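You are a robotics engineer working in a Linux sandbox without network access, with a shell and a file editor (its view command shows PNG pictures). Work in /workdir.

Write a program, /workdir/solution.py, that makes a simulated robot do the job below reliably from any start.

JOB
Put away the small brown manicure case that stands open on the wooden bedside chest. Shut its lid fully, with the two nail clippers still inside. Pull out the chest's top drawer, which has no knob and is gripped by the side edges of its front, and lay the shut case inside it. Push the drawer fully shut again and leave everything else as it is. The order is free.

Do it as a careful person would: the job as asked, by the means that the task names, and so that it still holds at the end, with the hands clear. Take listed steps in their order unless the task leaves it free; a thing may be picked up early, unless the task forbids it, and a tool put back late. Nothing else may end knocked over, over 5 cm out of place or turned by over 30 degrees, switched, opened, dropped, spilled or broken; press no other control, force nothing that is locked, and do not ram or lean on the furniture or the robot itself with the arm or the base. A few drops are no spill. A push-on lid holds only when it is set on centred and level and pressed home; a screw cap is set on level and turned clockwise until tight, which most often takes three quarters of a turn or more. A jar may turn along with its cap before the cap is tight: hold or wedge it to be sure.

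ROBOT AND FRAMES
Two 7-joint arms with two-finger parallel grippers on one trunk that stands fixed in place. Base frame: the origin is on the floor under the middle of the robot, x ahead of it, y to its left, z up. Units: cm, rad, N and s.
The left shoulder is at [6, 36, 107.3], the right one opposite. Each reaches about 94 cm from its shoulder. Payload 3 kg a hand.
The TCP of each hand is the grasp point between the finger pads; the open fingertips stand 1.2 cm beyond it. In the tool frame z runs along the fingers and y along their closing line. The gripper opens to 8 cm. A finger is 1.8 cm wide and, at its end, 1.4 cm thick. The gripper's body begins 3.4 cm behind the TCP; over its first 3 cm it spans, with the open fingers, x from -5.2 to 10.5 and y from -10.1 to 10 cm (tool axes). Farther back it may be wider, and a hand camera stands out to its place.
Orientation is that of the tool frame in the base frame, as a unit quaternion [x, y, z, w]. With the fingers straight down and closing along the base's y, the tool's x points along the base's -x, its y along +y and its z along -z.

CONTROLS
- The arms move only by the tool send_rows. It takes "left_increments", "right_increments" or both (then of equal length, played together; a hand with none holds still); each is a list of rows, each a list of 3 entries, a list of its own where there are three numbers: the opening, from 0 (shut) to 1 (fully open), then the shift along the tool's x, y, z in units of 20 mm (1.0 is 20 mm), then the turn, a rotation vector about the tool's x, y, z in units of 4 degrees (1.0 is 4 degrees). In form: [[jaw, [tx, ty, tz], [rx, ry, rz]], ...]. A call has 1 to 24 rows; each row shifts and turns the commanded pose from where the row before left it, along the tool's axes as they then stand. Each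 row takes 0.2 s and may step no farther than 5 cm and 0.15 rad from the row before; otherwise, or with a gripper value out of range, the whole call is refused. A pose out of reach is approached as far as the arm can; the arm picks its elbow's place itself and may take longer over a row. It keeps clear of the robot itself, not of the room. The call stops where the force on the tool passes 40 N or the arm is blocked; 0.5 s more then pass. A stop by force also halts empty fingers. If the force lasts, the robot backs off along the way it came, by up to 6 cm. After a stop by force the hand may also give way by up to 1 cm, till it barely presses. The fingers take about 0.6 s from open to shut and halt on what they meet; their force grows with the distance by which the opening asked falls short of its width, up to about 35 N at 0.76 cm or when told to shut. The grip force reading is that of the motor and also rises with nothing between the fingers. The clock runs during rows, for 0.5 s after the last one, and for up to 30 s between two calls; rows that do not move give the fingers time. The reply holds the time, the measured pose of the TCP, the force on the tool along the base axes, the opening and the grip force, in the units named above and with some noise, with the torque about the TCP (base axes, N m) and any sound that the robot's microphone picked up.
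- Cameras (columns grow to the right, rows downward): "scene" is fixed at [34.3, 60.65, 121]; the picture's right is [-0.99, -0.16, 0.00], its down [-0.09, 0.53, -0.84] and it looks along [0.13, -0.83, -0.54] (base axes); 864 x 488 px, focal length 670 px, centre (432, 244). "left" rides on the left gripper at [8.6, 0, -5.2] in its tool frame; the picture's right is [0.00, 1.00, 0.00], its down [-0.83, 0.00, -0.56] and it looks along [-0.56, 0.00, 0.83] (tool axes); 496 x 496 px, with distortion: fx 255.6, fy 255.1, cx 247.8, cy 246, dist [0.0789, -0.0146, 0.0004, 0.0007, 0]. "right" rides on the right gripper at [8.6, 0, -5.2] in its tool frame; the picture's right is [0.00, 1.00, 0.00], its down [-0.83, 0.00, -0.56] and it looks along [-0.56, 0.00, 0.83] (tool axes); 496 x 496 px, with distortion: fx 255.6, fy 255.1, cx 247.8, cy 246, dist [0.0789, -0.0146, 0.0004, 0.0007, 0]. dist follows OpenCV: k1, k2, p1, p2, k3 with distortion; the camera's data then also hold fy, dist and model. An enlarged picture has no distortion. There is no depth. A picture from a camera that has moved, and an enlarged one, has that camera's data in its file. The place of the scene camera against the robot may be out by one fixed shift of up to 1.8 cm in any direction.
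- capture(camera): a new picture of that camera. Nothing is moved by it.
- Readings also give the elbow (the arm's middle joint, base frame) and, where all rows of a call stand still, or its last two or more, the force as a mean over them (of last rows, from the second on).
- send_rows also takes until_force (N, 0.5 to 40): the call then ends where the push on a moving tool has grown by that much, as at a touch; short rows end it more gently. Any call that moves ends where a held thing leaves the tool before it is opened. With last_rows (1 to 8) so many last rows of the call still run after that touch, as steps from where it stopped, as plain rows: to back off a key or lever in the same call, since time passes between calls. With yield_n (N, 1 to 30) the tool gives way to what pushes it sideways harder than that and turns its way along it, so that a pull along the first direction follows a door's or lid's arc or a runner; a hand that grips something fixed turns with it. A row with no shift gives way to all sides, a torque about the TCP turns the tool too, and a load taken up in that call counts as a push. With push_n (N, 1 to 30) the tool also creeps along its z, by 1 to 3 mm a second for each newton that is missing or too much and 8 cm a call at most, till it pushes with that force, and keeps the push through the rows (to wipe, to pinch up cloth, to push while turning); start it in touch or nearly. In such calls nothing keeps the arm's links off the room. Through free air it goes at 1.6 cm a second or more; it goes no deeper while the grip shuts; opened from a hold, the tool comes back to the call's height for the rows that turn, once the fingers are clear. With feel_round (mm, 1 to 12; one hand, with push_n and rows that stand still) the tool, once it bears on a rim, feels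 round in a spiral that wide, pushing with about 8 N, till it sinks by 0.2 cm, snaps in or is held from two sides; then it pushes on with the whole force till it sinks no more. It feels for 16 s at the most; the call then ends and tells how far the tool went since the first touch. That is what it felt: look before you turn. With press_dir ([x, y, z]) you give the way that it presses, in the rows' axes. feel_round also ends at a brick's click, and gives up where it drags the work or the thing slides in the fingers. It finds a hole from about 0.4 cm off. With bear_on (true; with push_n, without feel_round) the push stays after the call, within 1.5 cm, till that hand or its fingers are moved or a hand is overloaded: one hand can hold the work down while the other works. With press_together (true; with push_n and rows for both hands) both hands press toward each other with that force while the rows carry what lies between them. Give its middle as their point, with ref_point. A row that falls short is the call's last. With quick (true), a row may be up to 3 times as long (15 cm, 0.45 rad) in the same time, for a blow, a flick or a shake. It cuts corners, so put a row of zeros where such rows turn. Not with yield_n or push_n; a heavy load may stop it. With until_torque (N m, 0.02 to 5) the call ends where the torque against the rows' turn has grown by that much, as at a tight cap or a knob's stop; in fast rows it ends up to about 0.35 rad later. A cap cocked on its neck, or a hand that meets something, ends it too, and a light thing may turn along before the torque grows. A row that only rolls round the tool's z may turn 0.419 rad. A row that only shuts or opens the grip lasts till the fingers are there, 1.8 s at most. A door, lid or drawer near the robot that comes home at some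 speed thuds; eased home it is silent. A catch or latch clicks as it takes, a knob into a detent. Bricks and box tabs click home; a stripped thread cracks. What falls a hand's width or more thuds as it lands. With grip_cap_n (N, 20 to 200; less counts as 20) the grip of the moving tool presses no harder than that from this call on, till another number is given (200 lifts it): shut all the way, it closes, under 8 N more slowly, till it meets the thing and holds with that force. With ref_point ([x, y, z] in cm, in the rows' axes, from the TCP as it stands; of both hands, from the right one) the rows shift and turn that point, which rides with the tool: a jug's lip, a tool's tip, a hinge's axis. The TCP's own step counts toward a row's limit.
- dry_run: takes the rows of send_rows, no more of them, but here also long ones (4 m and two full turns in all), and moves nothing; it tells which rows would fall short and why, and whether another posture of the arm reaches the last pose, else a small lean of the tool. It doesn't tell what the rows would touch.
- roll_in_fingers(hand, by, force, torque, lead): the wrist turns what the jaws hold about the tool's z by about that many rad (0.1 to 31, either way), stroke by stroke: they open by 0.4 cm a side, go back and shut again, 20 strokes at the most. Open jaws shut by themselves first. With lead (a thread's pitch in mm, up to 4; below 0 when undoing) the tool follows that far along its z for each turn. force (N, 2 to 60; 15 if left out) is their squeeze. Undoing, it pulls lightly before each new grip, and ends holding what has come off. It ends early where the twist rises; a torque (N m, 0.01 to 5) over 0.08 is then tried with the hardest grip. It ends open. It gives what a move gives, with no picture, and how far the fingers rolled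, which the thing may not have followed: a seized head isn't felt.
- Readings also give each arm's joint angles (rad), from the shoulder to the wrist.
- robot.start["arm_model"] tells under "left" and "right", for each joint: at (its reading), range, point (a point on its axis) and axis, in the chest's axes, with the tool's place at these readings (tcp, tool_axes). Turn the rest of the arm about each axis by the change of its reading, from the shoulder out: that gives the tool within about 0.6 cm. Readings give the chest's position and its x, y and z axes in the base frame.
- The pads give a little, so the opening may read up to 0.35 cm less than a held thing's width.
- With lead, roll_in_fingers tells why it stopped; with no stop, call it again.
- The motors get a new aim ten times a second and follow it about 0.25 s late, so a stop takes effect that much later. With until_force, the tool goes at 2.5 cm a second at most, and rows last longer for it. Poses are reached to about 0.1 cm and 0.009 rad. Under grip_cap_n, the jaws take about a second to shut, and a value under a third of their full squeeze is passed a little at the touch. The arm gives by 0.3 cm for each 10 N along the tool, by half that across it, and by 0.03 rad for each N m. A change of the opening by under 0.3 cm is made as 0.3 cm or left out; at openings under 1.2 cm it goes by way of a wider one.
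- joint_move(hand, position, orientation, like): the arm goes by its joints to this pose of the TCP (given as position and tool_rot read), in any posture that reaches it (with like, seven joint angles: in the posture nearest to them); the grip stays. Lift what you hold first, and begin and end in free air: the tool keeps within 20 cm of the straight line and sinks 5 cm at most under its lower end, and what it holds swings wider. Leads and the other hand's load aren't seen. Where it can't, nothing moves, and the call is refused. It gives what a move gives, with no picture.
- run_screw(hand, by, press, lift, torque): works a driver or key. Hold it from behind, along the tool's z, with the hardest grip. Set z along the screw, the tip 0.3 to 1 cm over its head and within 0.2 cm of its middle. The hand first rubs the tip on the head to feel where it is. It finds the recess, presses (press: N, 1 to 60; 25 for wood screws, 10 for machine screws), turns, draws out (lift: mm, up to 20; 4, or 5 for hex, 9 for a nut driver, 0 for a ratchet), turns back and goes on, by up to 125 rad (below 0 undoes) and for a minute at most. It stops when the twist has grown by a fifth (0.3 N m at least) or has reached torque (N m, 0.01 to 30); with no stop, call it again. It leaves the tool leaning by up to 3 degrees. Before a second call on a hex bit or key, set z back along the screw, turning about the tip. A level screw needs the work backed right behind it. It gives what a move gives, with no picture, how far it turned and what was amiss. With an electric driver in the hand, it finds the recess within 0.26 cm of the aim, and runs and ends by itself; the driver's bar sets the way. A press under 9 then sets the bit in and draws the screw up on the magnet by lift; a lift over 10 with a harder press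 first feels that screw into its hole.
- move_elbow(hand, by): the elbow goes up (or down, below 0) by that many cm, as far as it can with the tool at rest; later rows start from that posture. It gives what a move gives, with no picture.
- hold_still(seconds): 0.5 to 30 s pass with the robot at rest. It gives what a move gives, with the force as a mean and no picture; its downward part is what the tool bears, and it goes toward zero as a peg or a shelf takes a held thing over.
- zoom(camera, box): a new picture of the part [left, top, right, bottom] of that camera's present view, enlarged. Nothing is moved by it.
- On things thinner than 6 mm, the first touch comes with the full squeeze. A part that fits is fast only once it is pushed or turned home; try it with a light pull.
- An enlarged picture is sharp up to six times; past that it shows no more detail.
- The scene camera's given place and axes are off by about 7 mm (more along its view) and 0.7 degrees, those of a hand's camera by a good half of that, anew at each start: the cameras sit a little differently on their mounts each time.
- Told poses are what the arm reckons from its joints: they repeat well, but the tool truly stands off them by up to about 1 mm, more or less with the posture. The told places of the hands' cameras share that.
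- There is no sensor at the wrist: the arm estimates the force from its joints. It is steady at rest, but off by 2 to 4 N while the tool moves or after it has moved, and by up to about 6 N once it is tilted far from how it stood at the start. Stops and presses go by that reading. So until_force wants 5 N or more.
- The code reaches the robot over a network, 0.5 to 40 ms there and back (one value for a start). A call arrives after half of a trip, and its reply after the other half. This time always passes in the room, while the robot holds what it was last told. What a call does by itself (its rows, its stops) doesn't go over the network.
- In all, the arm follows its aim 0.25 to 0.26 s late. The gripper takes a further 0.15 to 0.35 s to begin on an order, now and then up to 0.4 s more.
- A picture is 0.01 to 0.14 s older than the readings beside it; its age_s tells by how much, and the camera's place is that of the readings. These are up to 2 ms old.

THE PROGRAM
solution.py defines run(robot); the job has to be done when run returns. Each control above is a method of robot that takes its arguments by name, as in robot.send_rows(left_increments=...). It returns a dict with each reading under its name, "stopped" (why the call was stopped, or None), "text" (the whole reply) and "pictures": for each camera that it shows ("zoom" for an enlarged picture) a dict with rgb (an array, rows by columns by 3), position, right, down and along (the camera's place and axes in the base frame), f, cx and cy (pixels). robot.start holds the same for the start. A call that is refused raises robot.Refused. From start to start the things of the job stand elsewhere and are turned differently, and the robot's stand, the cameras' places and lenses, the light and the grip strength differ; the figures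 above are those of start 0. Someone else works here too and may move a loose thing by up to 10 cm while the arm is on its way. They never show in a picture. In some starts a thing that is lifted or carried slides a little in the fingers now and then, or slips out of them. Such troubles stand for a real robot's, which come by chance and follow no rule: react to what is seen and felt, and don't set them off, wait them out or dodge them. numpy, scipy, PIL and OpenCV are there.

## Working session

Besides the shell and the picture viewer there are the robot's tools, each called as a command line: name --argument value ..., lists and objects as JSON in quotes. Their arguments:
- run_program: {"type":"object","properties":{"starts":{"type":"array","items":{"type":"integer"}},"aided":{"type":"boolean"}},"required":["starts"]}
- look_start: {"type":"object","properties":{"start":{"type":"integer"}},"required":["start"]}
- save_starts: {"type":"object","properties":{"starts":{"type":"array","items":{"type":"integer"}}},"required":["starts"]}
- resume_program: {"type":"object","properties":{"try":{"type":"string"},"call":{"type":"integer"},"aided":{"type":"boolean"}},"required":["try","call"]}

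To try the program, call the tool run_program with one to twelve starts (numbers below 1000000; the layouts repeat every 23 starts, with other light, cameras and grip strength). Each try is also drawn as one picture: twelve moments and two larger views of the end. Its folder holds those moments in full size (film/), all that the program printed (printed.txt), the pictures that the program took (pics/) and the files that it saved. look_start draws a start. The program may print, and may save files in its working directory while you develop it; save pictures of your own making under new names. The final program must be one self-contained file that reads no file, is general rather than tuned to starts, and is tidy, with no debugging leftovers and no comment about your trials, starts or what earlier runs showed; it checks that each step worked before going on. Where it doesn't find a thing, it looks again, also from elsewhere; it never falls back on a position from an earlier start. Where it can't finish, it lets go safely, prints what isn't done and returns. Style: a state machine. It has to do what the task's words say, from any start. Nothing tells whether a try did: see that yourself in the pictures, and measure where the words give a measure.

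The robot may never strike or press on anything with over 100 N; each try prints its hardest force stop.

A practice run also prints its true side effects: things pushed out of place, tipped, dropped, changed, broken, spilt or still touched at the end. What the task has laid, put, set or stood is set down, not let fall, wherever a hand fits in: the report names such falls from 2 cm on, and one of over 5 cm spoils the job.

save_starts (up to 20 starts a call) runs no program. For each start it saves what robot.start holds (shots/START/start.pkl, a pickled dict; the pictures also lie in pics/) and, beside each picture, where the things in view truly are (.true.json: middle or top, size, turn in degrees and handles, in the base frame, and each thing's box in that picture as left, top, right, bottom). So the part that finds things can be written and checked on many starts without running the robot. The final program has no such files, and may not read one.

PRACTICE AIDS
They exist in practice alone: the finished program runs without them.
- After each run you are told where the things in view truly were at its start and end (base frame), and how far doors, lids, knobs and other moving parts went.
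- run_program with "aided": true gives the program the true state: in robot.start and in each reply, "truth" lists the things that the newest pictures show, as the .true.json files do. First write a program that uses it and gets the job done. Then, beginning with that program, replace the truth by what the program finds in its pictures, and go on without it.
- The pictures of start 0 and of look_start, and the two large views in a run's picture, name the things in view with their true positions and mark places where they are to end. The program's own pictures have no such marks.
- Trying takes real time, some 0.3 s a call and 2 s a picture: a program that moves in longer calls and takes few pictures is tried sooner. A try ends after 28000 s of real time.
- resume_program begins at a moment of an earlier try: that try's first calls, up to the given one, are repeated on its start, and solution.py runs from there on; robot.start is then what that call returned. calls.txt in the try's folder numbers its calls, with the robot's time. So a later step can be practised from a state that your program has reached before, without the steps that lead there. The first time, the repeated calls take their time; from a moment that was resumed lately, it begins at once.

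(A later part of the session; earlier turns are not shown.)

```bash
cd /workdir && for s in 740 742; do echo == $s; cat runs/033_start$s/printed.txt; cut -c1-170 runs/033_start$s/calls.txt | tail -42; done
```

```text
== 740
The shut case lies in the shut drawer.
45 94.5 s send_rows
46 96.4 s send_rows
47 96.5 s capture
48 99.4 s send_rows
49 99.5 s capture
50 101.1 s send_rows
51 101.1 s capture
52 102.5 s send_rows
53 104.8 s send_rows
54 106.5 s send_rows
55 107.8 s send_rows
56 111.8 s send_rows
57 114.8 s send_rows
58 115.9 s send_rows
59 117.1 s send_rows
60 120.6 s send_rows
61 121.4 s send_rows
62 121.4 s capture
63 124.4 s send_rows
64 124.4 s capture
65 126.5 s send_rows
66 126.5 s capture
67 129.9 s send_rows
68 132.2 s send_rows
69 135.2 s send_rows
70 136.1 s send_rows
71 139.7 s send_rows
72 139.7 s capture
73 142.7 s send_rows
74 142.7 s capture
75 144.2 s send_rows
76 146.5 s joint_move
77 148.5 s send_rows
78 149.8 s send_rows
79 152.6 s send_rows
80 155.5 s send_rows
81 160.8 s send_rows
82 165.8 s send_rows
83 170.3 s send_rows
84 172.5 s send_rows
85 173.6 s send_rows
86 175.7 s send_rows
== 742
The shut case lies in the shut drawer.
42 80.8 s send_rows
43 82.2 s send_rows
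44 86.8 s send_rows
45 87.5 s send_rows
46 90.3 s send_rows
47 90.4 s capture
48 93.3 s send_rows
49 93.4 s capture
50 96.0 s send_rows
51 96.1 s capture
52 97.5 s send_rows
53 99.8 s send_rows
54 101.5 s send_rows
55 103.0 s send_rows
56 106.7 s send_rows
57 109.7 s send_rows
58 110.9 s send_rows
59 112.0 s send_rows
60 115.8 s send_rows
61 115.8 s capture
62 118.8 s send_rows
63 118.8 s capture
64 120.7 s send_rows
65 120.7 s capture
66 124.1 s send_rows
67 126.5 s send_rows
68 129.3 s send_rows
69 130.2 s send_rows
70 133.9 s send_rows
71 133.9 s capture
72 137.1 s send_rows
73 137.2 s capture
74 140.4 s send_rows
75 142.0 s send_rows
76 144.7 s send_rows
77 147.7 s send_rows
78 153.0 s send_rows
79 158.0 s send_rows
80 163.0 s send_rows
81 165.1 s send_rows
82 166.2 s send_rows
83 168.4 s send_rows
```

run_program --starts '[747,748,749,750,751,752,753,754,755,756,757]'

```text
start 747: the program ran to its end; ended at 152 s after 73 calls; force stops 0; side effects: none; picture: runs/034_start747/film.png
truly, at the start (base frame, cm): brown manicure case lid middle [69.7, -22.6, 63.4], turned to 85.1 degrees (shut 0.0, open 180.0); bedside chest top drawer middle [78.9, -25.1, 47.0], slid to 0.0 (shut 0.0, open 33.0); manicure case middle [70.6, -26.1, 59.6], turned 15.0 degrees; brown set ear pick elastic middle [69.6, -23.0, 64.2], slid to -0.0 (shut 0.0, open 0.6); brown set large clipper elastic middle [69.6, -27.8, 59.7], slid to 0.24 (shut 0.0, open 0.6); large nail clipper middle [69.4, -27.8, 59.5], turned 15.0 degrees; brown set large nail clipper lever middle [70.0, -27.7, 59.8], turned to -0.0 degrees (shut 0.0, open 174.0); brown set large nail clipper jaw middle [69.9, -27.7, 59.7], turned to -0.0 degrees (shut 0.0, open 2.0); brown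 set tweezers elastic middle [69.5, -22.8, 63.0], slid to -0.0 (shut 0.0, open 0.6); brown case clasp button middle [71.5, -29.1, 59.9], slid to -0.0 (shut 0.0, open 0.2); drawer lock middle [61.4, -45.9, 52.9], turned to -0.0 degrees (shut 0.0, open 90.0); brown set spare elastic middle [69.2, -26.4, 59.4], slid to -0.0 (shut 0.0, open 0.6); brown set small clipper elastic middle [68.9, -25.2, 59.7], slid to 0.24 (shut 0.0, open 0.6); small nail clipper middle [68.7, -25.2, 59.5], turned 15.0 degrees; brown set small nail clipper lever middle [69.3, -25.0, 59.8], turned to -0.0 degrees (shut 0.0, open 174.0); brown set small nail clipper jaw middle [69.2, -25.1, 59.7], turned to -0.0 degrees (shut 0.0, open 2.0)
truly, at the end (base frame, cm): bedside chest top drawer middle [78.9, -25.1, 47.0], slid to -0.0 (shut 0.0, open 33.0); drawer lock middle [61.4, -45.9, 52.9], turned to -0.0 degrees (shut 0.0, open 90.0); ear pick middle [86.9, -28.5, 59.2], turned -105.0 degrees
truly, parts that move: brown manicure case lid turns from 0 (shut) to 180 (open) degrees: 85.1 at the start, 0 to 85.1 on the way, 1 at the end; bedside chest top drawer slides from 0 (shut) to 330 (open) mm: 0 at the start, 0 to 246.9 on the way, -0 at the end; brown set ear pick elastic slides from 0 (shut) to 6 (open) mm: -0 at the start, -0 to -0 on the way, -0 at the end; brown set large clipper elastic slides from 0 (shut) to 6 (open) mm: 2.4 at the start, 2.4 to 2.4 on the way, 2.4 at the end; brown set large nail clipper lever turns from 0 (shut) to 174 (open) degrees: -0 at the start, -0 to -0 on the way, -0 at the end; brown set large nail clipper jaw turns from 0 (shut) to 2 (open) degrees: -0 at the start, -0 to -0 on the way, -0 at the end; brown set tweezers elastic slides from 0 (shut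) to 6 (open) mm: -0 at the start, -0 to -0 on the way, -0 at the end; brown case clasp button slides from 0 (shut) to 2 (open) mm: -0 at the start, -0 to -0 on the way, -0 at the end
The shut case lies in the shut drawer.

start 748: the program ran to its end; ended at 175 s after 82 calls; force stops 0; side effects: none; picture: runs/034_start748/film.png
truly, at the start (base frame, cm): brown manicure case lid middle [73.3, 6.2, 63.4], turned to 85.1 degrees (shut 0.0, open 180.0); bedside chest top drawer middle [77.1, 20.4, 47.0], slid to 0.0 (shut 0.0, open 33.0); manicure case middle [70.9, 8.8, 59.6], turned -137.0 degrees; brown case clasp button middle [68.7, 11.2, 59.9], slid to -0.0 (shut 0.0, open 0.2); brown set large clipper elastic middle [71.0, 10.8, 59.7], slid to 0.24 (shut 0.0, open 0.6); brown set large nail clipper lever middle [70.7, 10.5, 59.8], turned to -0.0 degrees (shut 0.0, open 174.0); brown set large nail clipper jaw middle [70.8, 10.6, 59.7], turned to -0.0 degrees (shut 0.0, open 2.0); brown set pusher elastic middle [73.2, 6.6, 65.2], slid to -0.0 (shut 0.0, open 0.6); large nail clipper middle [71.2, 10.9, 59.5], turned -137.0 degrees; brown set ear pick elastic middle [73.3, 6.5, 64.2], slid to -0.0 (shut 0.0, open 0.6); brown set spare elastic middle [72.0, 9.8, 59.4], slid to -0.0 (shut 0.0, open 0.6); brown set tweezers elastic middle [73.3, 6.4, 63.0], slid to -0.0 (shut 0.0, open 0.6); brown set small clipper elastic middle [72.9, 8.8, 59.7], slid to 0.24 (shut 0.0, open 0.6); brown set small nail clipper lever middle [72.5, 8.5, 59.8], turned to -0.0 degrees (shut 0.0, open 174.0); brown set file elastic middle [73.4, 6.4, 61.7], slid to -0.0 (shut 0.0, open 0.6); brown set small nail clipper jaw middle [72.6, 8.6, 59.7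], turned to -0.0 degrees (shut 0.0, open 2.0)
truly, at the end (base frame, cm): brown manicure case lid middle [71.8, 20.9, 46.1], turned to 1.0 degrees (shut 0.0, open 180.0); bedside chest top drawer middle [77.1, 20.4, 47.0], slid to -0.0 (shut 0.0, open 33.0); manicure case middle [71.8, 20.9, 44.8], turned -136.0 degrees; drawer lock middle [79.4, -6.7, 52.9], turned to -0.0 degrees (shut 0.0, open 90.0); brown case clasp button middle [69.5, 23.2, 45.1], slid to -0.0 (shut 0.0, open 0.2); ear pick middle [88.9, 27.5, 59.2], turned -60.0 degrees; desk lamp middle [51.0, -82.0, 97.8], turned -37.0 degrees
truly, parts that move: brown manicure case lid turns from 0 (shut) to 180 (open) degrees: 85.1 at the start, 0 to 85.1 on the way, 1 at the end; bedside chest top drawer slides from 0 (shut) to 330 (open) mm: 0 at the start, 0 to 247.9 on the way, -0 at the end; brown case clasp button slides from 0 (shut) to 2 (open) mm: -0 at the start, -0 to -0 on the way, -0 at the end; brown set large clipper elastic slides from 0 (shut) to 6 (open) mm: 2.4 at the start, 2.4 to 2.4 on the way, 2.4 at the end; brown set large nail clipper lever turns from 0 (shut) to 174 (open) degrees: -0 at the start, -0 to -0 on the way, -0 at the end; brown set large nail clipper jaw turns from 0 (shut) to 2 (open) degrees: -0 at the start, -0 to -0 on the way, -0 at the end; brown set pusher elastic slides from 0 (shut) to 6 (open) mm: -0 at the start, -0 to -0 on the way, -0 at the end; brown set ear pick elastic slides from 0 (shut) to 6 (open) mm: -0 at the start, -0 to -0 on the way, -0 at the end
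The shut case lies in the shut drawer.

start 749: the program ran to its end; ended at 152 s after 70 calls; force stops 0; side effects: none; picture: runs/034_start749/film.png
truly, at the start (base frame, cm): brown manicure case lid middle [76.1, -45.4, 63.4], turned to 85.1 degrees (shut 0.0, open 180.0); bedside chest top drawer middle [88.9, -40.1, 47.0], slid to 0.0 (shut 0.0, open 33.0); manicure case middle [76.7, -41.9, 59.6], turned 170.0 degrees; brown case clasp button middle [77.3, -38.7, 59.9], slid to -0.0 (shut 0.0, open 0.2); brown set large nail clipper lever middle [78.0, -40.7, 59.8], turned to -0.0 degrees (shut 0.0, open 174.0); brown set large nail clipper jaw middle [78.1, -40.7, 59.7], turned to -0.0 degrees (shut 0.0, open 2.0); brown set large clipper elastic middle [78.4, -40.8, 59.7], slid to 0.24 (shut 0.0, open 0.6); large nail clipper middle [78.6, -40.8, 59.5], turned 170.0 degrees
truly, at the end (base frame, cm): bedside chest top drawer middle [88.9, -40.1, 47.0], slid to -0.0 (shut 0.0, open 33.0); manicure case middle [85.8, -40.8, 44.8], turned 179.0 degrees; drawer lock middle [71.4, -60.9, 52.9], turned to -0.0 degrees (shut 0.0, open 90.0); brown case clasp button middle [85.8, -37.6, 45.1], slid to -0.0 (shut 0.0, open 0.2); brown set large nail clipper lever middle [86.8, -39.5, 45.0], turned to -0.0 degrees (shut 0.0, open 174.0); brown set small nail clipper lever middle [86.7, -42.2, 45.0], turned to -0.0 degrees (shut 0.0, open 174.0); brown set large nail clipper jaw middle [86.9, -39.5, 44.9], turned to -0.0 degrees (shut 0.0, open 2.0); brown set small nail clipper jaw middle [86.8, -42.2, 44.9], turned to -0.0 degrees (shut 0.0, open 2.0); brown set large clipper elastic middle [87.2, -39.5, 44.9], slid to 0.24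 (shut 0.0, open 0.6); brown set small clipper elastic middle [87.2, -42.2, 44.9], slid to 0.24 (shut 0.0, open 0.6); large nail clipper middle [87.4, -39.5, 44.7], turned 179.0 degrees; brown set spare elastic middle [87.2, -40.9, 44.6], slid to -0.0 (shut 0.0, open 0.6); small nail clipper middle [87.3, -42.2, 44.7], turned 179.0 degrees; ear pick middle [103.4, -43.5, 59.2], turned -105.0 degrees
truly, parts that move: brown manicure case lid turns from 0 (shut) to 180 (open) degrees: 85.1 at the start, 0 to 85.1 on the way, 1 at the end; bedside chest top drawer slides from 0 (shut) to 330 (open) mm: 0 at the start, 0 to 250 on the way, -0 at the end; brown case clasp button slides from 0 (shut) to 2 (open) mm: -0 at the start, -0 to -0 on the way, -0 at the end; brown set large nail clipper lever turns from 0 (shut) to 174 (open) degrees: -0 at the start, -0 to -0 on the way, -0 at the end; brown set large nail clipper jaw turns from 0 (shut) to 2 (open) degrees: -0 at the start, -0 to -0 on the way, -0 at the end; brown set large clipper elastic slides from 0 (shut) to 6 (open) mm: 2.4 at the start, 2.4 to 2.4 on the way, 2.4 at the end; brown set small nail clipper lever turns from 0 (shut) to 174 (open) degrees: -0 at the start, -0 to -0 on the way, -0 at the end; brown set small clipper elastic slides from 0 (shut) to 6 (open) mm: 2.4 at the start, 2.4 to 2.4 on the way, 2.4 at the end
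The shut case lies in the shut drawer.

start 750: the program ran to its end; ended at 152 s after 71 calls; force stops 0; side effects: none; picture: runs/034_start750/film.png
truly, at the start (base frame, cm): brown manicure case lid middle [73.4, -24.6, 63.4], turned to 85.1 degrees (shut 0.0, open 180.0); bedside chest top drawer middle [78.9, -20.1, 47.0], slid to 0.0 (shut 0.0, open 33.0); manicure case middle [71.7, -21.5, 59.6], turned -152.0 degrees; brown set tweezers elastic middle [73.5, -24.4, 63.0], slid to -0.0 (shut 0.0, open 0.6); brown set file elastic middle [73.5, -24.5, 61.7], slid to -0.0 (shut 0.0, open 0.6); drawer lock middle [61.4, -40.9, 52.9], turned to -0.0 degrees (shut 0.0, open 90.0); brown case clasp button middle [70.2, -18.7, 59.9], slid to -0.0 (shut 0.0, open 0.2); brown set small nail clipper lever middle [73.2, -22.2, 59.8], turned to -0.0 degrees (shut 0.0, open 174.0); brown set small nail clipper jaw middle [73.3, -22.2, 59.7], turned to -0.0 degrees (shut 0.0, open 2.0); brown set large nail clipper lever middle [72.0, -19.8, 59.8], turned to -0.0 degrees (shut 0.0, open 174.0); brown set large nail clipper jaw middle [72.1, -19.7, 59.7], turned to -0.0 degrees (shut 0.0, open 2.0); brown set small clipper elastic middle [73.6, -22.0, 59.7], slid to 0.24 (shut 0.0, open 0.6); brown set large clipper elastic middle [72.4, -19.6, 59.7], slid to 0.24 (shut 0.0, open 0.6); small nail clipper middle [73.8, -21.9, 59.5], turned -152.0 degrees; brown set spare elastic middle [73.0, -20.8, 59.4], slid to -0.0 (shut 0.0, open 0.6); large nail clipper middle [72.5, -19.5, 59.5], turned -152.0 degrees
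truly, at the end (base frame, cm): bedside chest top drawer middle [78.9, -20.1, 47.0], slid to -0.0 (shut 0.0, open 33.0); ear pick middle [85.1, -23.5, 59.2], turned -105.0 degrees
truly, parts that move: brown manicure case lid turns from 0 (shut) to 180 (open) degrees: 85.1 at the start, -0 to 85.1 on the way, 1 at the end; bedside chest top drawer slides from 0 (shut) to 330 (open) mm: 0 at the start, 0 to 250.4 on the way, -0 at the end; brown set tweezers elastic slides from 0 (shut) to 6 (open) mm: -0 at the start, -0 to -0 on the way, -0 at the end; brown set file elastic slides from 0 (shut) to 6 (open) mm: -0 at the start, -0 to -0 on the way, -0 at the end; drawer lock turns from 0 (shut) to 90 (open) degrees: -0 at the start, -0 to -0 on the way, -0 at the end; brown case clasp button slides from 0 (shut) to 2 (open) mm: -0 at the start, -0 to -0 on the way, -0 at the end; brown set small nail clipper lever turns from 0 (shut) to 174 (open) degrees: -0 at the start, -0 to -0 on the way, -0 at the end; brown set small nail clipper jaw turns from 0 (shut) to 2 (open) degrees: -0 at the start, -0 to -0 on the way, -0 at the end
The shut case lies in the shut drawer.

start 751: the program ran to its end; ended at 151 s after 74 calls; force stops 0; side effects: none; picture: runs/034_start751/film.png
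truly, at the start (base frame, cm): brown manicure case lid middle [71.7, 13.8, 63.4], turned to 85.0 degrees (shut 0.0, open 180.0); bedside chest top drawer middle [84.2, 27.5, 47.0], slid to 0.0 (shut 0.0, open 33.0); manicure case middle [75.0, 15.1, 59.6], turned 111.0 degrees; brown set large nail clipper lever middle [76.7, 14.6, 59.8], turned to -0.0 degrees (shut 0.0, open 174.0); brown set large nail clipper jaw middle [76.7, 14.5, 59.7], turned to -0.0 degrees (shut 0.0, open 2.0); large nail clipper middle [76.9, 14.1, 59.5], turned 111.0 degrees; drawer lock middle [86.4, 0.4, 52.9], turned to -0.0 degrees (shut 0.0, open 90.0)
truly, at the end (base frame, cm): brown manicure case lid middle [77.0, 29.8, 46.1], turned to 1.0 degrees (shut 0.0, open 180.0); bedside chest top drawer middle [84.2, 27.5, 47.0], slid to -0.0 (shut 0.0, open 33.0); manicure case middle [77.0, 29.8, 44.8], turned -136.0 degrees; drawer lock middle [86.4, 0.4, 52.9], turned to -0.0 degrees (shut 0.0, open 90.0); desk lamp middle [58.1, -74.9, 97.8], turned -37.0 degrees; brown case clasp button middle [74.8, 32.1, 45.1], slid to -0.0 (shut 0.0, open 0.2); desk lamp cord middle [70.9, -64.9, 78.4]
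truly, parts that move: brown manicure case lid turns from 0 (shut) to 180 (open) degrees: 85 at the start, -0 to 85 on the way, 1 at the end; bedside chest top drawer slides from 0 (shut) to 330 (open) mm: 0 at the start, 0 to 249.1 on the way, -0 at the end; brown set large nail clipper lever turns from 0 (shut) to 174 (open) degrees: -0 at the start, -0 to -0 on the way, -0 at the end; brown set large nail clipper jaw turns from 0 (shut) to 2 (open) degrees: -0 at the start, -0 to -0 on the way, -0 at the end; drawer lock turns from 0 (shut) to 90 (open) degrees: -0 at the start, -0 to -0 on the way, -0 at the end; brown set ear pick elastic slides from 0 (shut) to 6 (open) mm: -0 at the start, -0 to -0 on the way, -0 at the end; brown set tweezers elastic slides from 0 (shut) to 6 (open) mm: -0 at the start, -0 to -0 on the way, -0 at the end; brown case clasp button slides from 0 (shut) to 2 (open) mm: -0 at the start, -0 to -0 on the way, -0 at the end
The shut case lies in the shut drawer.

start 752: the program ran to its end; ended at 154 s after 72 calls; force stops 0; side effects: none; picture: runs/034_start752/film.png
truly, at the start (base frame, cm): brown manicure case lid middle [67.1, 4.2, 63.4], turned to 85.1 degrees (shut 0.0, open 180.0); bedside chest top drawer middle [77.1, 20.4, 47.0], slid to 0.0 (shut 0.0, open 33.0); manicure case middle [68.7, 7.4, 59.6], turned 153.0 degrees; brown set ear pick elastic middle [67.4, 4.4, 64.2], slid to -0.0 (shut 0.0, open 0.6); brown set tweezers elastic middle [67.3, 4.3, 63.0], slid to -0.0 (shut 0.0, open 0.6); brown set file elastic middle [67.3, 4.2, 61.7], slid to -0.0 (shut 0.0, open 0.6); brown case clasp button middle [70.2, 10.3, 59.9], slid to -0.0 (shut 0.0, open 0.2); brown set large nail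 clipper lever middle [70.3, 8.2, 59.8], turned to -0.0 degrees (shut 0.0, open 174.0); brown set large nail clipper jaw middle [70.3, 8.1, 59.7], turned to -0.0 degrees (shut 0.0, open 2.0); brown set large clipper elastic middle [70.6, 8.0, 59.7], slid to 0.24 (shut 0.0, open 0.6); drawer lock middle [79.4, -6.7, 52.9], turned to -0.0 degrees (shut 0.0, open 90.0); brown set small clipper elastic middle [69.4, 5.6, 59.7], slid to 0.24 (shut 0.0, open 0.6); brown set small nail clipper lever middle [69.0, 5.8, 59.8], turned to -0.0 degrees (shut 0.0, open 174.0); brown set small nail clipper jaw middle [69.1, 5.7, 59.7], turned to -0.0 degrees (shut 0.0, open 2.0); small nail clipper middle [69.5, 5.5, 59.5], turned 153.0 degrees; large nail clipper middle [70.8, 7.9, 59.5], turned 153.0 degrees
truly, at the end (base frame, cm): brown manicure case lid middle [72.6, 20.1, 46.1], turned to 1.0 degrees (shut 0.0, open 180.0); bedside chest top drawer middle [77.1, 20.4, 47.0], slid to 0.0 (shut 0.0, open 33.0); manicure case middle [72.6, 20.1, 44.8], turned -135.0 degrees; drawer lock middle [79.4, -6.7, 52.9], turned to -0.0 degrees (shut 0.0, open 90.0); brown case clasp button middle [70.3, 22.4, 45.1], slid to -0.0 (shut 0.0, open 0.2); desk lamp middle [51.0, -82.0, 97.8], turned -37.0 degrees
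truly, parts that move: brown manicure case lid turns from 0 (shut) to 180 (open) degrees: 85.1 at the start, 0 to 85.1 on the way, 1 at the end; bedside chest top drawer slides from 0 (shut) to 330 (open) mm: 0 at the start, 0 to 248.8 on the way, 0 at the end; brown set ear pick elastic slides from 0 (shut) to 6 (open) mm: -0 at the start, -0 to -0 on the way, -0 at the end; brown set tweezers elastic slides from 0 (shut) to 6 (open) mm: -0 at the start, -0 to -0 on the way, -0 at the end; brown set file elastic slides from 0 (shut) to 6 (open) mm: -0 at the start, -0 to -0 on the way, -0 at the end; brown case clasp button slides from 0 (shut) to 2 (open) mm: -0 at the start, -0 to -0 on the way, -0 at the end; brown set large nail clipper lever turns from 0 (shut) to 174 (open) degrees: -0 at the start, -0 to -0 on the way, -0 at the end; brown set large nail clipper jaw turns from 0 (shut) to 2 (open) degrees: -0 at the start, -0 to -0 on the way, -0 at the end
The shut case lies in the shut drawer.

start 753: the program ran to its end; ended at 154 s after 72 calls; force stops 0; side effects: none; picture: runs/034_start753/film.png
truly, at the start (base frame, cm): brown manicure case lid middle [71.6, -19.6, 63.4], turned to 85.1 degrees (shut 0.0, open 180.0); bedside chest top drawer middle [78.9, -20.1, 47.0], slid to 0.0 (shut 0.0, open 33.0); manicure case middle [74.9, -20.9, 59.6], turned 68.0 degrees; drawer lock middle [61.4, -40.9, 52.9], turned to -0.0 degrees (shut 0.0, open 90.0); brown set spare elastic middle [74.4, -22.2, 59.4], slid to -0.0 (shut 0.0, open 0.6); brown set large clipper elastic middle [75.7, -22.8, 59.7], slid to 0.24 (shut 0.0, open 0.6); large nail clipper middle [75.6, -22.9, 59.5], turned 68.0 degrees; brown set large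 nail clipper lever middle [75.8, -22.4, 59.8], turned to -0.0 degrees (shut 0.0, open 174.0); brown set large nail clipper jaw middle [75.8, -22.5, 59.7], turned to -0.0 degrees (shut 0.0, open 2.0)
truly, at the end (base frame, cm): bedside chest top drawer middle [78.9, -20.1, 47.0], slid to -0.0 (shut 0.0, open 33.0); drawer lock middle [61.4, -40.9, 52.9], turned to -0.0 degrees (shut 0.0, open 90.0); ear pick middle [87.0, -23.5, 59.2], turned -105.0 degrees
truly, parts that move: brown manicure case lid turns from 0 (shut) to 180 (open) degrees: 85.1 at the start, 0 to 85.1 on the way, 1 at the end; bedside chest top drawer slides from 0 (shut) to 330 (open) mm: 0 at the start, 0 to 248.9 on the way, -0 at the end; drawer lock turns from 0 (shut) to 90 (open) degrees: -0 at the start, -0 to -0 on the way, -0 at the end; brown set spare elastic slides from 0 (shut) to 6 (open) mm: -0 at the start, -0 to -0 on the way, -0 at the end; brown set large clipper elastic slides from 0 (shut) to 6 (open) mm: 2.4 at the start, 2.4 to 2.4 on the way, 2.4 at the end; brown set large nail clipper lever turns from 0 (shut) to 174 (open) degrees: -0 at the start, -0 to -0 on the way, -0 at the end; brown set large nail clipper jaw turns from 0 (shut) to 2 (open) degrees: -0 at the start, -0 to -0 on the way, -0 at the end; brown case clasp button slides from 0 (shut) to 2 (open) mm: -0 at the start, -0 to -0 on the way, -0 at the end
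The shut case lies in the shut drawer.

start 754: the program ran to its end; ended at 162 s after 73 calls; force stops 0; side effects: none; picture: runs/034_start754/film.png
truly, at the start (base frame, cm): brown manicure case lid middle [72.1, 17.3, 63.4], turned to 85.1 degrees (shut 0.0, open 180.0); bedside chest top drawer middle [77.1, 20.4, 47.0], slid to 0.0 (shut 0.0, open 33.0); manicure case middle [75.1, 15.4, 59.6], turned 57.0 degrees; brown set small nail clipper lever middle [73.4, 15.3, 59.8], turned to -0.0 degrees (shut 0.0, open 174.0); brown set small nail clipper jaw middle [73.4, 15.2, 59.7], turned to -0.0 degrees (shut 0.0, open 2.0); brown set small clipper elastic middle [73.2, 14.9, 59.7], slid to 0.24 (shut 0.0, open 0.6); small nail clipper middle [73.1, 14.8, 59.5], turned 57.0 degrees; brown set spare elastic middle [74.3, 14.2, 59.4], slid to -0.0 (shut 0.0, open 0.6); brown set large nail clipper lever middle [75.6, 13.8, 59.8], turned to -0.0 degrees (shut 0.0, open 174.0); brown set large nail clipper jaw middle [75.6, 13.7, 59.7], turned to -0.0 degrees (shut 0.0, open 2.0); brown set large clipper elastic middle [75.4, 13.4, 59.7], slid to 0.24 (shut 0.0, open 0.6); large nail clipper middle [75.3, 13.2, 59.5], turned 57.0 degrees; ear pick middle [86.8, 25.2, 59.2], turned -60.0 degrees; drawer lock middle [79.4, -6.7, 52.9], turned to -0.0 degrees (shut 0.0, open 90.0)
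truly, at the end (base frame, cm): brown manicure case lid middle [72.3, 20.3, 46.1], turned to 1.0 degrees (shut 0.0, open 180.0); bedside chest top drawer middle [77.1, 20.4, 47.0], slid to -0.0 (shut 0.0, open 33.0); manicure case middle [72.3, 20.3, 44.8], turned 45.0 degrees; drawer lock middle [79.4, -6.7, 52.9], turned to -0.0 degrees (shut 0.0, open 90.0); ear pick middle [86.8, 25.2, 59.2], turned -60.0 degrees; desk lamp middle [51.0, -82.0, 97.8], turned -37.0 degrees
truly, parts that move: brown manicure case lid turns from 0 (shut) to 180 (open) degrees: 85.1 at the start, -0 to 85.1 on the way, 1 at the end; bedside chest top drawer slides from 0 (shut) to 330 (open) mm: 0 at the start, 0 to 247.9 on the way, -0 at the end; brown set small nail clipper lever turns from 0 (shut) to 174 (open) degrees: -0 at the start, -0 to -0 on the way, -0 at the end; brown set small nail clipper jaw turns from 0 (shut) to 2 (open) degrees: -0 at the start, -0 to -0 on the way, -0 at the end; brown set small clipper elastic slides from 0 (shut) to 6 (open) mm: 2.4 at the start, 2.4 to 2.4 on the way, 2.4 at the end; brown set spare elastic slides from 0 (shut) to 6 (open) mm: -0 at the start, -0 to -0 on the way, -0 at the end; brown set large nail clipper lever turns from 0 (shut) to 174 (open) degrees: -0 at the start, -0 to -0 on the way, -0 at the end; brown set large nail clipper jaw turns from 0 (shut) to 2 (open) degrees: -0 at the start, -0 to -0 on the way, -0 at the end
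The shut case lies in the shut drawer.

start 755: the program ran to its end; ended at 356 s after 184 calls; force stops 0; side effects: case was dropped, not set down; picture: runs/034_start755/film.png
truly, at the start (base frame, cm): brown manicure case lid middle [81.7, 21.8, 63.4], turned to 85.1 degrees (shut 0.0, open 180.0); bedside chest top drawer middle [84.2, 27.5, 47.0], slid to 0.0 (shut 0.0, open 33.0); manicure case middle [81.3, 18.3, 59.6], turned -7.0 degrees; brown set tweezers elastic middle [81.5, 21.7, 63.0], slid to -0.0 (shut 0.0, open 0.6); brown set file elastic middle [81.5, 21.8, 61.7], slid to -0.0 (shut 0.0, open 0.6); brown set small clipper elastic middle [80.0, 19.8, 59.7], slid to 0.24 (shut 0.0, open 0.6); small nail clipper middle [79.9, 19.8, 59.5], turned -7.0 degrees; brown set small nail clipper lever middle [80.5, 19.7, 59.8], turned to -0.0 degrees (shut 0.0, open 174.0); brown set small nail clipper jaw middle [80.4, 19.7, 59.7], turned to -0.0 degrees (shut 0.0, open 2.0); brown set spare elastic middle [79.9, 18.5, 59.4], slid to -0.0 (shut 0.0, open 0.6); brown set large clipper elastic middle [79.7, 17.1, 59.7], slid to 0.24 (shut 0.0, open 0.6); large nail clipper middle [79.5, 17.1, 59.5], turned -7.0 degrees; brown set large nail clipper lever middle [80.1, 17.1, 59.8], turned to -0.0 degrees (shut 0.0, open 174.0); brown set large nail clipper jaw middle [80.0, 17.1, 59.7], turned to -0.0 degrees (shut 0.0, open 2.0); brown case clasp button middle [80.9, 15.1, 59.9], slid to -0.0 (shut 0.0, open 0.2); drawer lock middle [86.4, 0.4, 52.9], turned to -0.0 degrees (shut 0.0, open 90.0)
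truly, at the end (base frame, cm): brown manicure case lid middle [83.0, 38.6, 46.1], turned to 1.0 degrees (shut 0.0, open 180.0); bedside chest top drawer middle [84.2, 27.5, 47.0], slid to 0.0 (shut 0.0, open 33.0); manicure case middle [83.0, 38.6, 44.8], turned 128.0 degrees; drawer lock middle [86.4, 0.4, 52.9], turned to -0.0 degrees (shut 0.0, open 90.0); desk lamp middle [58.1, -74.9, 97.8], turned -37.0 degrees; desk lamp cord middle [70.9, -64.9, 78.4]
truly, parts that move: brown manicure case lid turns from 0 (shut) to 180 (open) degrees: 85.1 at the start, -0 to 85.1 on the way, 1 at the end; bedside chest top drawer slides from 0 (shut) to 330 (open) mm: 0 at the start, 0 to 248.1 on the way, 0 at the end; brown set tweezers elastic slides from 0 (shut) to 6 (open) mm: -0 at the start, -0 to -0 on the way, -0 at the end; brown set file elastic slides from 0 (shut) to 6 (open) mm: -0 at the start, -0 to -0 on the way, -0 at the end; brown set small clipper elastic slides from 0 (shut) to 6 (open) mm: 2.4 at the start, 2.4 to 2.9 on the way, 2.9 at the end; brown set small nail clipper lever turns from 0 (shut) to 174 (open) degrees: -0 at the start, -0 to -0 on the way, -0 at the end; brown set small nail clipper jaw turns from 0 (shut) to 2 (open) degrees: -0 at the start, -0 to -0 on the way, -0 at the end; brown set spare elastic slides from 0 (shut) to 6 (open) mm: -0 at the start, -0 to -0 on the way, -0 at the end
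lay_case: the left arm stopped: stopped in row 7 (left hand): the held thing left the tool; the commanded pose is now the measured one
lay_case: the left arm stopped: stopped in row 4 (left hand): the held thing left the tool; the commanded pose is now the measured one
Not done: the case has not been laid in the drawer

start 756: the program ran to its end; ended at 157 s after 70 calls; force stops 0; side effects: none; picture: runs/034_start756/film.png
truly, at the start (base frame, cm): brown manicure case lid middle [78.5, -22.8, 63.4], turned to 85.1 degrees (shut 0.0, open 180.0); bedside chest top drawer middle [78.9, -20.1, 47.0], slid to 0.0 (shut 0.0, open 33.0); manicure case middle [74.9, -22.6, 59.6], turned -94.0 degrees; brown set pusher elastic middle [78.1, -22.6, 65.2], slid to -0.0 (shut 0.0, open 0.6); brown case clasp button middle [71.7, -22.4, 59.9], slid to -0.0 (shut 0.0, open 0.2); brown set ear pick elastic middle [78.2, -22.6, 64.2], slid to -0.0 (shut 0.0, open 0.6); brown set tweezers elastic middle [78.3, -22.6, 63.0], slid to -0.0 (shut 0.0, open 0.6); drawer lock middle [61.4, -40.9, 52.9], turned to -0.0 degrees (shut 0.0, open 90.0); brown set large nail clipper lever middle [73.6, -21.5, 59.8], turned to -0.0 degrees (shut 0.0, open 174.0); brown set large nail clipper jaw middle [73.6, -21.3, 59.7], turned to -0.0 degrees (shut 0.0, open 2.0); brown set large clipper elastic middle [73.7, -21.0, 59.7], slid to 0.24 (shut 0.0, open 0.6); large nail clipper middle [73.7, -20.8, 59.5], turned -94.0 degrees; brown set file elastic middle [78.4, -22.6, 61.7], slid to -0.0 (shut 0.0, open 0.6); brown set spare elastic middle [75.1, -21.1, 59.4], slid to -0.0 (shut 0.0, open 0.6); brown set small nail clipper lever middle [76.3, -21.7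, 59.8], turned to -0.0 degrees (shut 0.0, open 174.0); brown set small nail clipper jaw middle [76.3, -21.6, 59.7], turned to -0.0 degrees (shut 0.0, open 2.0)
truly, at the end (base frame, cm): bedside chest top drawer middle [78.9, -20.1, 47.0], slid to 0.0 (shut 0.0, open 33.0)
truly, parts that move: brown manicure case lid turns from 0 (shut) to 180 (open) degrees: 85.1 at the start, -0 to 85.1 on the way, 1 at the end; bedside chest top drawer slides from 0 (shut) to 330 (open) mm: 0 at the start, 0 to 250 on the way, 0 at the end; brown set pusher elastic slides from 0 (shut) to 6 (open) mm: -0 at the start, -0 to -0 on the way, -0 at the end; brown case clasp button slides from 0 (shut) to 2 (open) mm: -0 at the start, -0 to -0 on the way, -0 at the end; brown set ear pick elastic slides from 0 (shut) to 6 (open) mm: -0 at the start, -0 to -0 on the way, -0 at the end; brown set tweezers elastic slides from 0 (shut) to 6 (open) mm: -0 at the start, -0 to -0 on the way, -0 at the end; drawer lock turns from 0 (shut) to 90 (open) degrees: -0 at the start, -0 to -0 on the way, -0 at the end; brown set large nail clipper lever turns from 0 (shut) to 174 (open) degrees: -0 at the start, -0 to -0 on the way, -0 at the end
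The shut case lies in the shut drawer.

start 757: the program ran to its end; ended at 153 s after 73 calls; force stops 0; side effects: none; picture: runs/034_start757/film.png
truly, at the start (base frame, cm): brown manicure case lid middle [81.5, -24.9, 63.4], turned to 85.1 degrees (shut 0.0, open 180.0); bedside chest top drawer middle [83.9, -25.1, 47.0], slid to 0.0 (shut 0.0, open 33.0); manicure case middle [78.4, -26.6, 59.6], turned -62.0 degrees; drawer lock middle [66.4, -45.9, 52.9], turned to -0.0 degrees (shut 0.0, open 90.0); brown case clasp button middle [75.6, -28.1, 59.9], slid to -0.0 (shut 0.0, open 0.2); brown set large nail clipper lever middle [76.7, -26.3, 59.8], turned to -0.0 degrees (shut 0.0, open 174.0); brown set large nail clipper jaw middle [76.6, -26.2, 59.7], turned to -0.0 degrees (shut 0.0, open 2.0); brown set large clipper elastic middle [76.5, -25.9, 59.7], slid to 0.24 (shut 0.0, open 0.6); large nail clipper middle [76.4, -25.8, 59.5], turned -62.0 degrees; brown set pusher elastic middle [81.1, -24.9, 65.2], slid to -0.0 (shut 0.0, open 0.6); brown set ear pick elastic middle [81.2, -24.9, 64.2], slid to -0.0 (shut 0.0, open 0.6); brown set spare elastic middle [77.7, -25.3, 59.4], slid to -0.0 (shut 0.0, open 0.6); brown set tweezers elastic middle [81.3, -24.8, 63.0], slid to -0.0 (shut 0.0, open 0.6); brown set small nail clipper lever middle [79.1, -25.1, 59.8], turned to -0.0 degrees (shut 0.0, open 174.0); brown set small nail clipper jaw middle [79.1, -25.0, 59.7], turned to -0.0 degrees (shut 0.0, open 2.0); brown set small clipper elastic middle [78.9, -24.7, 59.7], slid to 0.24 (shut 0.0, open 0.6)
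truly, at the end (base frame, cm): bedside chest top drawer middle [83.9, -25.1, 47.0], slid to -0.0 (shut 0.0, open 33.0); drawer lock middle [66.4, -45.9, 52.9], turned to -0.0 degrees (shut 0.0, open 90.0); ear pick middle [91.5, -28.5, 59.2], turned -105.0 degrees
truly, parts that move: brown manicure case lid turns from 0 (shut) to 180 (open) degrees: 85.1 at the start, 0 to 85.1 on the way, 1 at the end; bedside chest top drawer slides from 0 (shut) to 330 (open) mm: 0 at the start, 0 to 247.4 on the way, -0 at the end; drawer lock turns from 0 (shut) to 90 (open) degrees: -0 at the start, -0 to -0 on the way, -0 at the end; brown case clasp button slides from 0 (shut) to 2 (open) mm: -0 at the start, -0 to -0 on the way, -0 at the end; brown set large nail clipper lever turns from 0 (shut) to 174 (open) degrees: -0 at the start, -0 to -0 on the way, -0 at the end; brown set large nail clipper jaw turns from 0 (shut) to 2 (open) degrees: -0 at the start, -0 to -0 on the way, -0 at the end; brown set large clipper elastic slides from 0 (shut) to 6 (open) mm: 2.4 at the start, 2.4 to 2.4 on the way, 2.4 at the end; brown set pusher elastic slides from 0 (shut) to 6 (open) mm: -0 at the start, -0 to -0 on the way, -0 at the end
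The shut case lies in the shut drawer.
```

View /workdir/runs/034_start755/film.png

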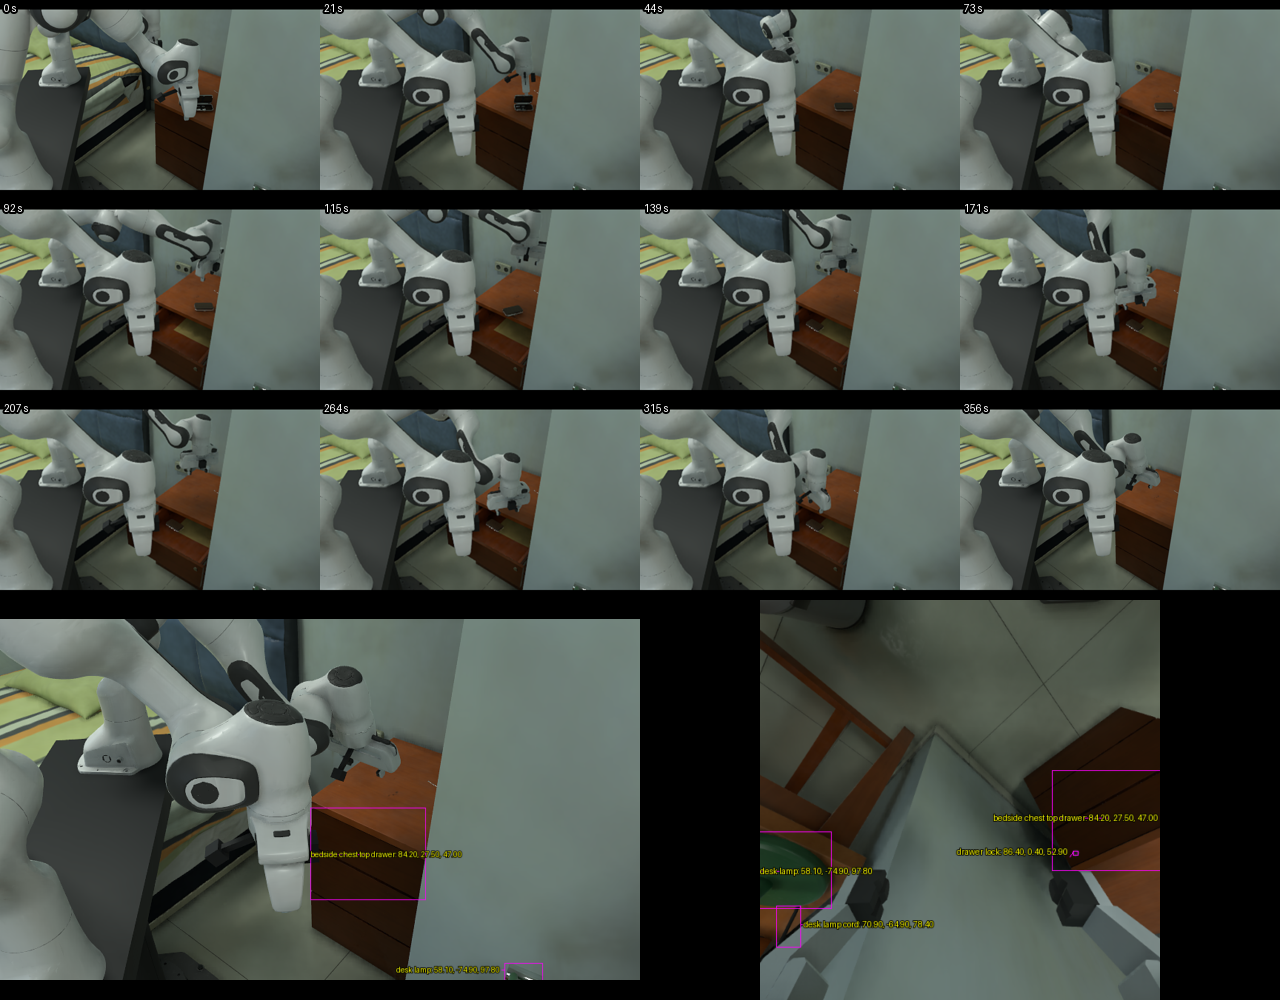

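```bash
cd /workdir && cat runs/034_start755/printed.txt; sed -n 40,184p runs/034_start755/calls.txt | paste - - - - | cut -c1-200; ls runs/034_start755/pics | grep png | tr '\n' ' '; ls dev
```

```text
lay_case: the left arm stopped: stopped in row 7 (left hand): the held thing left the tool; the commanded pose is now the measured one
lay_case: the left arm stopped: stopped in row 4 (left hand): the held thing left the tool; the commanded pose is now the measured one
Not done: the case has not been laid in the drawer
40 79.4 s send_rows	41 80.3 s send_rows	42 81.6 s send_rows	43 86.3 s send_rows
44 86.3 s capture	45 89.3 s send_rows	46 89.3 s capture	47 91.7 s send_rows
48 93.9 s joint_move	49 95.3 s send_rows	50 95.3 s capture	51 96.7 s send_rows
52 99.0 s send_rows	53 100.8 s send_rows	54 102.2 s send_rows	55 104.1 s send_rows
56 105.4 s send_rows	57 109.8 s send_rows	58 109.8 s capture	59 114.8 s send_rows
60 114.8 s capture	61 117.7 s send_rows	62 117.7 s capture	63 120.6 s send_rows
64 120.7 s capture	65 124.3 s send_rows	66 124.3 s capture	67 125.7 s send_rows
68 128.0 s send_rows	69 129.8 s send_rows	70 131.1 s send_rows	71 132.6 s send_rows
72 133.9 s send_rows	73 138.7 s send_rows	74 138.7 s capture	75 143.7 s send_rows
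76 143.7 s capture	77 148.7 s send_rows	78 148.7 s capture	79 152.7 s send_rows
80 152.7 s capture	81 155.1 s send_rows	82 155.1 s capture	83 158.1 s send_rows
84 158.1 s capture	85 160.8 s send_rows	86 160.8 s capture	87 165.7 s send_rows
88 165.8 s capture	89 171.1 s send_rows	90 171.1 s capture	91 175.3 s send_rows
92 175.3 s capture	93 177.8 s send_rows	94 177.8 s capture	95 180.8 s send_rows
96 180.8 s capture	97 183.8 s send_rows	98 184.5 s send_rows	99 184.5 s capture
100 189.5 s send_rows	101 189.6 s capture	102 194.9 s send_rows	103 195.0 s capture
104 198.9 s send_rows	105 198.9 s capture	106 201.9 s send_rows	107 201.9 s capture
108 204.8 s send_rows	109 204.9 s capture	110 207.2 s send_rows	111 207.3 s capture
112 212.2 s send_rows	113 212.2 s capture	114 217.2 s send_rows	115 217.2 s capture
116 221.2 s send_rows	117 221.2 s capture	118 223.4 s send_rows	119 223.4 s capture
120 226.4 s send_rows	121 226.4 s capture	122 229.0 s send_rows	123 229.1 s capture
124 234.0 s send_rows	125 234.0 s capture	126 240.3 s send_rows	127 240.3 s capture
128 244.5 s send_rows	129 244.5 s capture	130 247.1 s send_rows	131 247.1 s capture
132 250.0 s send_rows	133 250.1 s capture	134 252.9 s send_rows	135 253.8 s send_rows
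136 253.8 s capture	137 258.8 s send_rows	138 258.8 s capture	139 264.2 s send_rows
140 264.2 s capture	141 268.2 s send_rows	142 268.2 s capture	143 271.0 s send_rows
144 271.0 s capture	145 274.0 s send_rows	146 274.0 s capture	147 276.5 s send_rows
148 276.5 s capture	149 281.5 s send_rows	150 281.5 s capture	151 286.4 s send_rows
152 286.5 s capture	153 290.4 s send_rows	154 291.1 s send_rows	155 291.2 s capture
156 293.5 s send_rows	157 293.5 s capture	158 296.4 s send_rows	159 296.4 s capture
160 299.1 s send_rows	161 299.8 s send_rows	162 299.8 s capture	163 304.8 s send_rows
164 304.8 s capture	165 311.0 s send_rows	166 311.0 s capture	167 315.1 s send_rows
168 315.2 s capture	169 317.7 s send_rows	170 317.7 s capture	171 320.7 s send_rows
172 320.7 s capture	173 322.4 s send_rows	174 325.8 s joint_move	175 327.6 s send_rows
176 329.1 s send_rows	177 331.8 s send_rows	178 334.8 s send_rows	179 340.1 s send_rows
180 345.0 s send_rows	181 350.2 s send_rows	182 352.5 s send_rows	183 353.6 s send_rows
184 355.7 s send_rows			
000_left.png 000_right.png 000_scene.png 004_left.png 006_left.png 009_left.png 011_left.png 014_left.png 023_left.png 025_left.png 030_left.png 056_left.png 058_left.png 063_left.png 073_left.png 076_left.png 078_left.png 080_left.png 083_left.png 093_left.png 095_left.png 098_left.png 100_left.png 102_left.png 105_left.png 107_left.png 109_left.png 112_left.png 114_left.png 116_left.png 119_left.png 122_left.png 124_left.png 127_left.png 129_left.png 131_left.png 133_left.png 136_left.png 138_left.png 140_left.png 143_left.png 145_left.png 147_left.png 149_left.png 152_left.png 154_left.png 156_left.png 159_left.png 161_left.png 164_left.png 166_left.png 169_left.png 171_left.png 173_left.png 175_left.png 177_left.png 180_left.png 182_left.png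 185_left.png 187_left.png 190_left.png 193_left.png 195_left.png 197_left.png 200_left.png 202_left.png 204_left.png ana.py
dbg.py
ds.py
e1.py
e2.py
ev.py
evc.py
eve.py
fake.py
geo.py
inj.py
k2.py
k3.py
k4.py
k5.py
k6.py
kin.py
lib0.py
main.py
main_v1.py
main_v2.py
main_v3.py
main_v4.py
main_v5.py
main_v6.py
main_v7.py
mkinj.py
mont.py
moved.py
mv.py
o.txt
p_base.py
probe.py
slip.py
st.py
st.txt
starts.py
summ.py
t1.py
t2.py
t3.py
t4.py
t5.py
t6.py
t_chest.py
t_dims.py
t_pad.py
t_pad2.py
thud.py
v1.py
v2.py
```

```bash
cd /workdir && python3 - <<'E'
from PIL import Image, ImageDraw
names=['056','058','063','073','076','078','080','083','093','095','102','105','107','109','112','119']
W=330
im=Image.new('RGB',(4*W,4*W))
for i,n in enumerate(names):
    p=Image.open(f'runs/034_start755/pics/{n}_left.png').convert('RGB').resize((W,W))
    ImageDraw.Draw(p).text((4,4),n,fill=(255,255,0))
    im.paste(p,((i%4)*W,(i//4)*W))
im.save('dev/m755.png')
E
```

```text
(no output)
```

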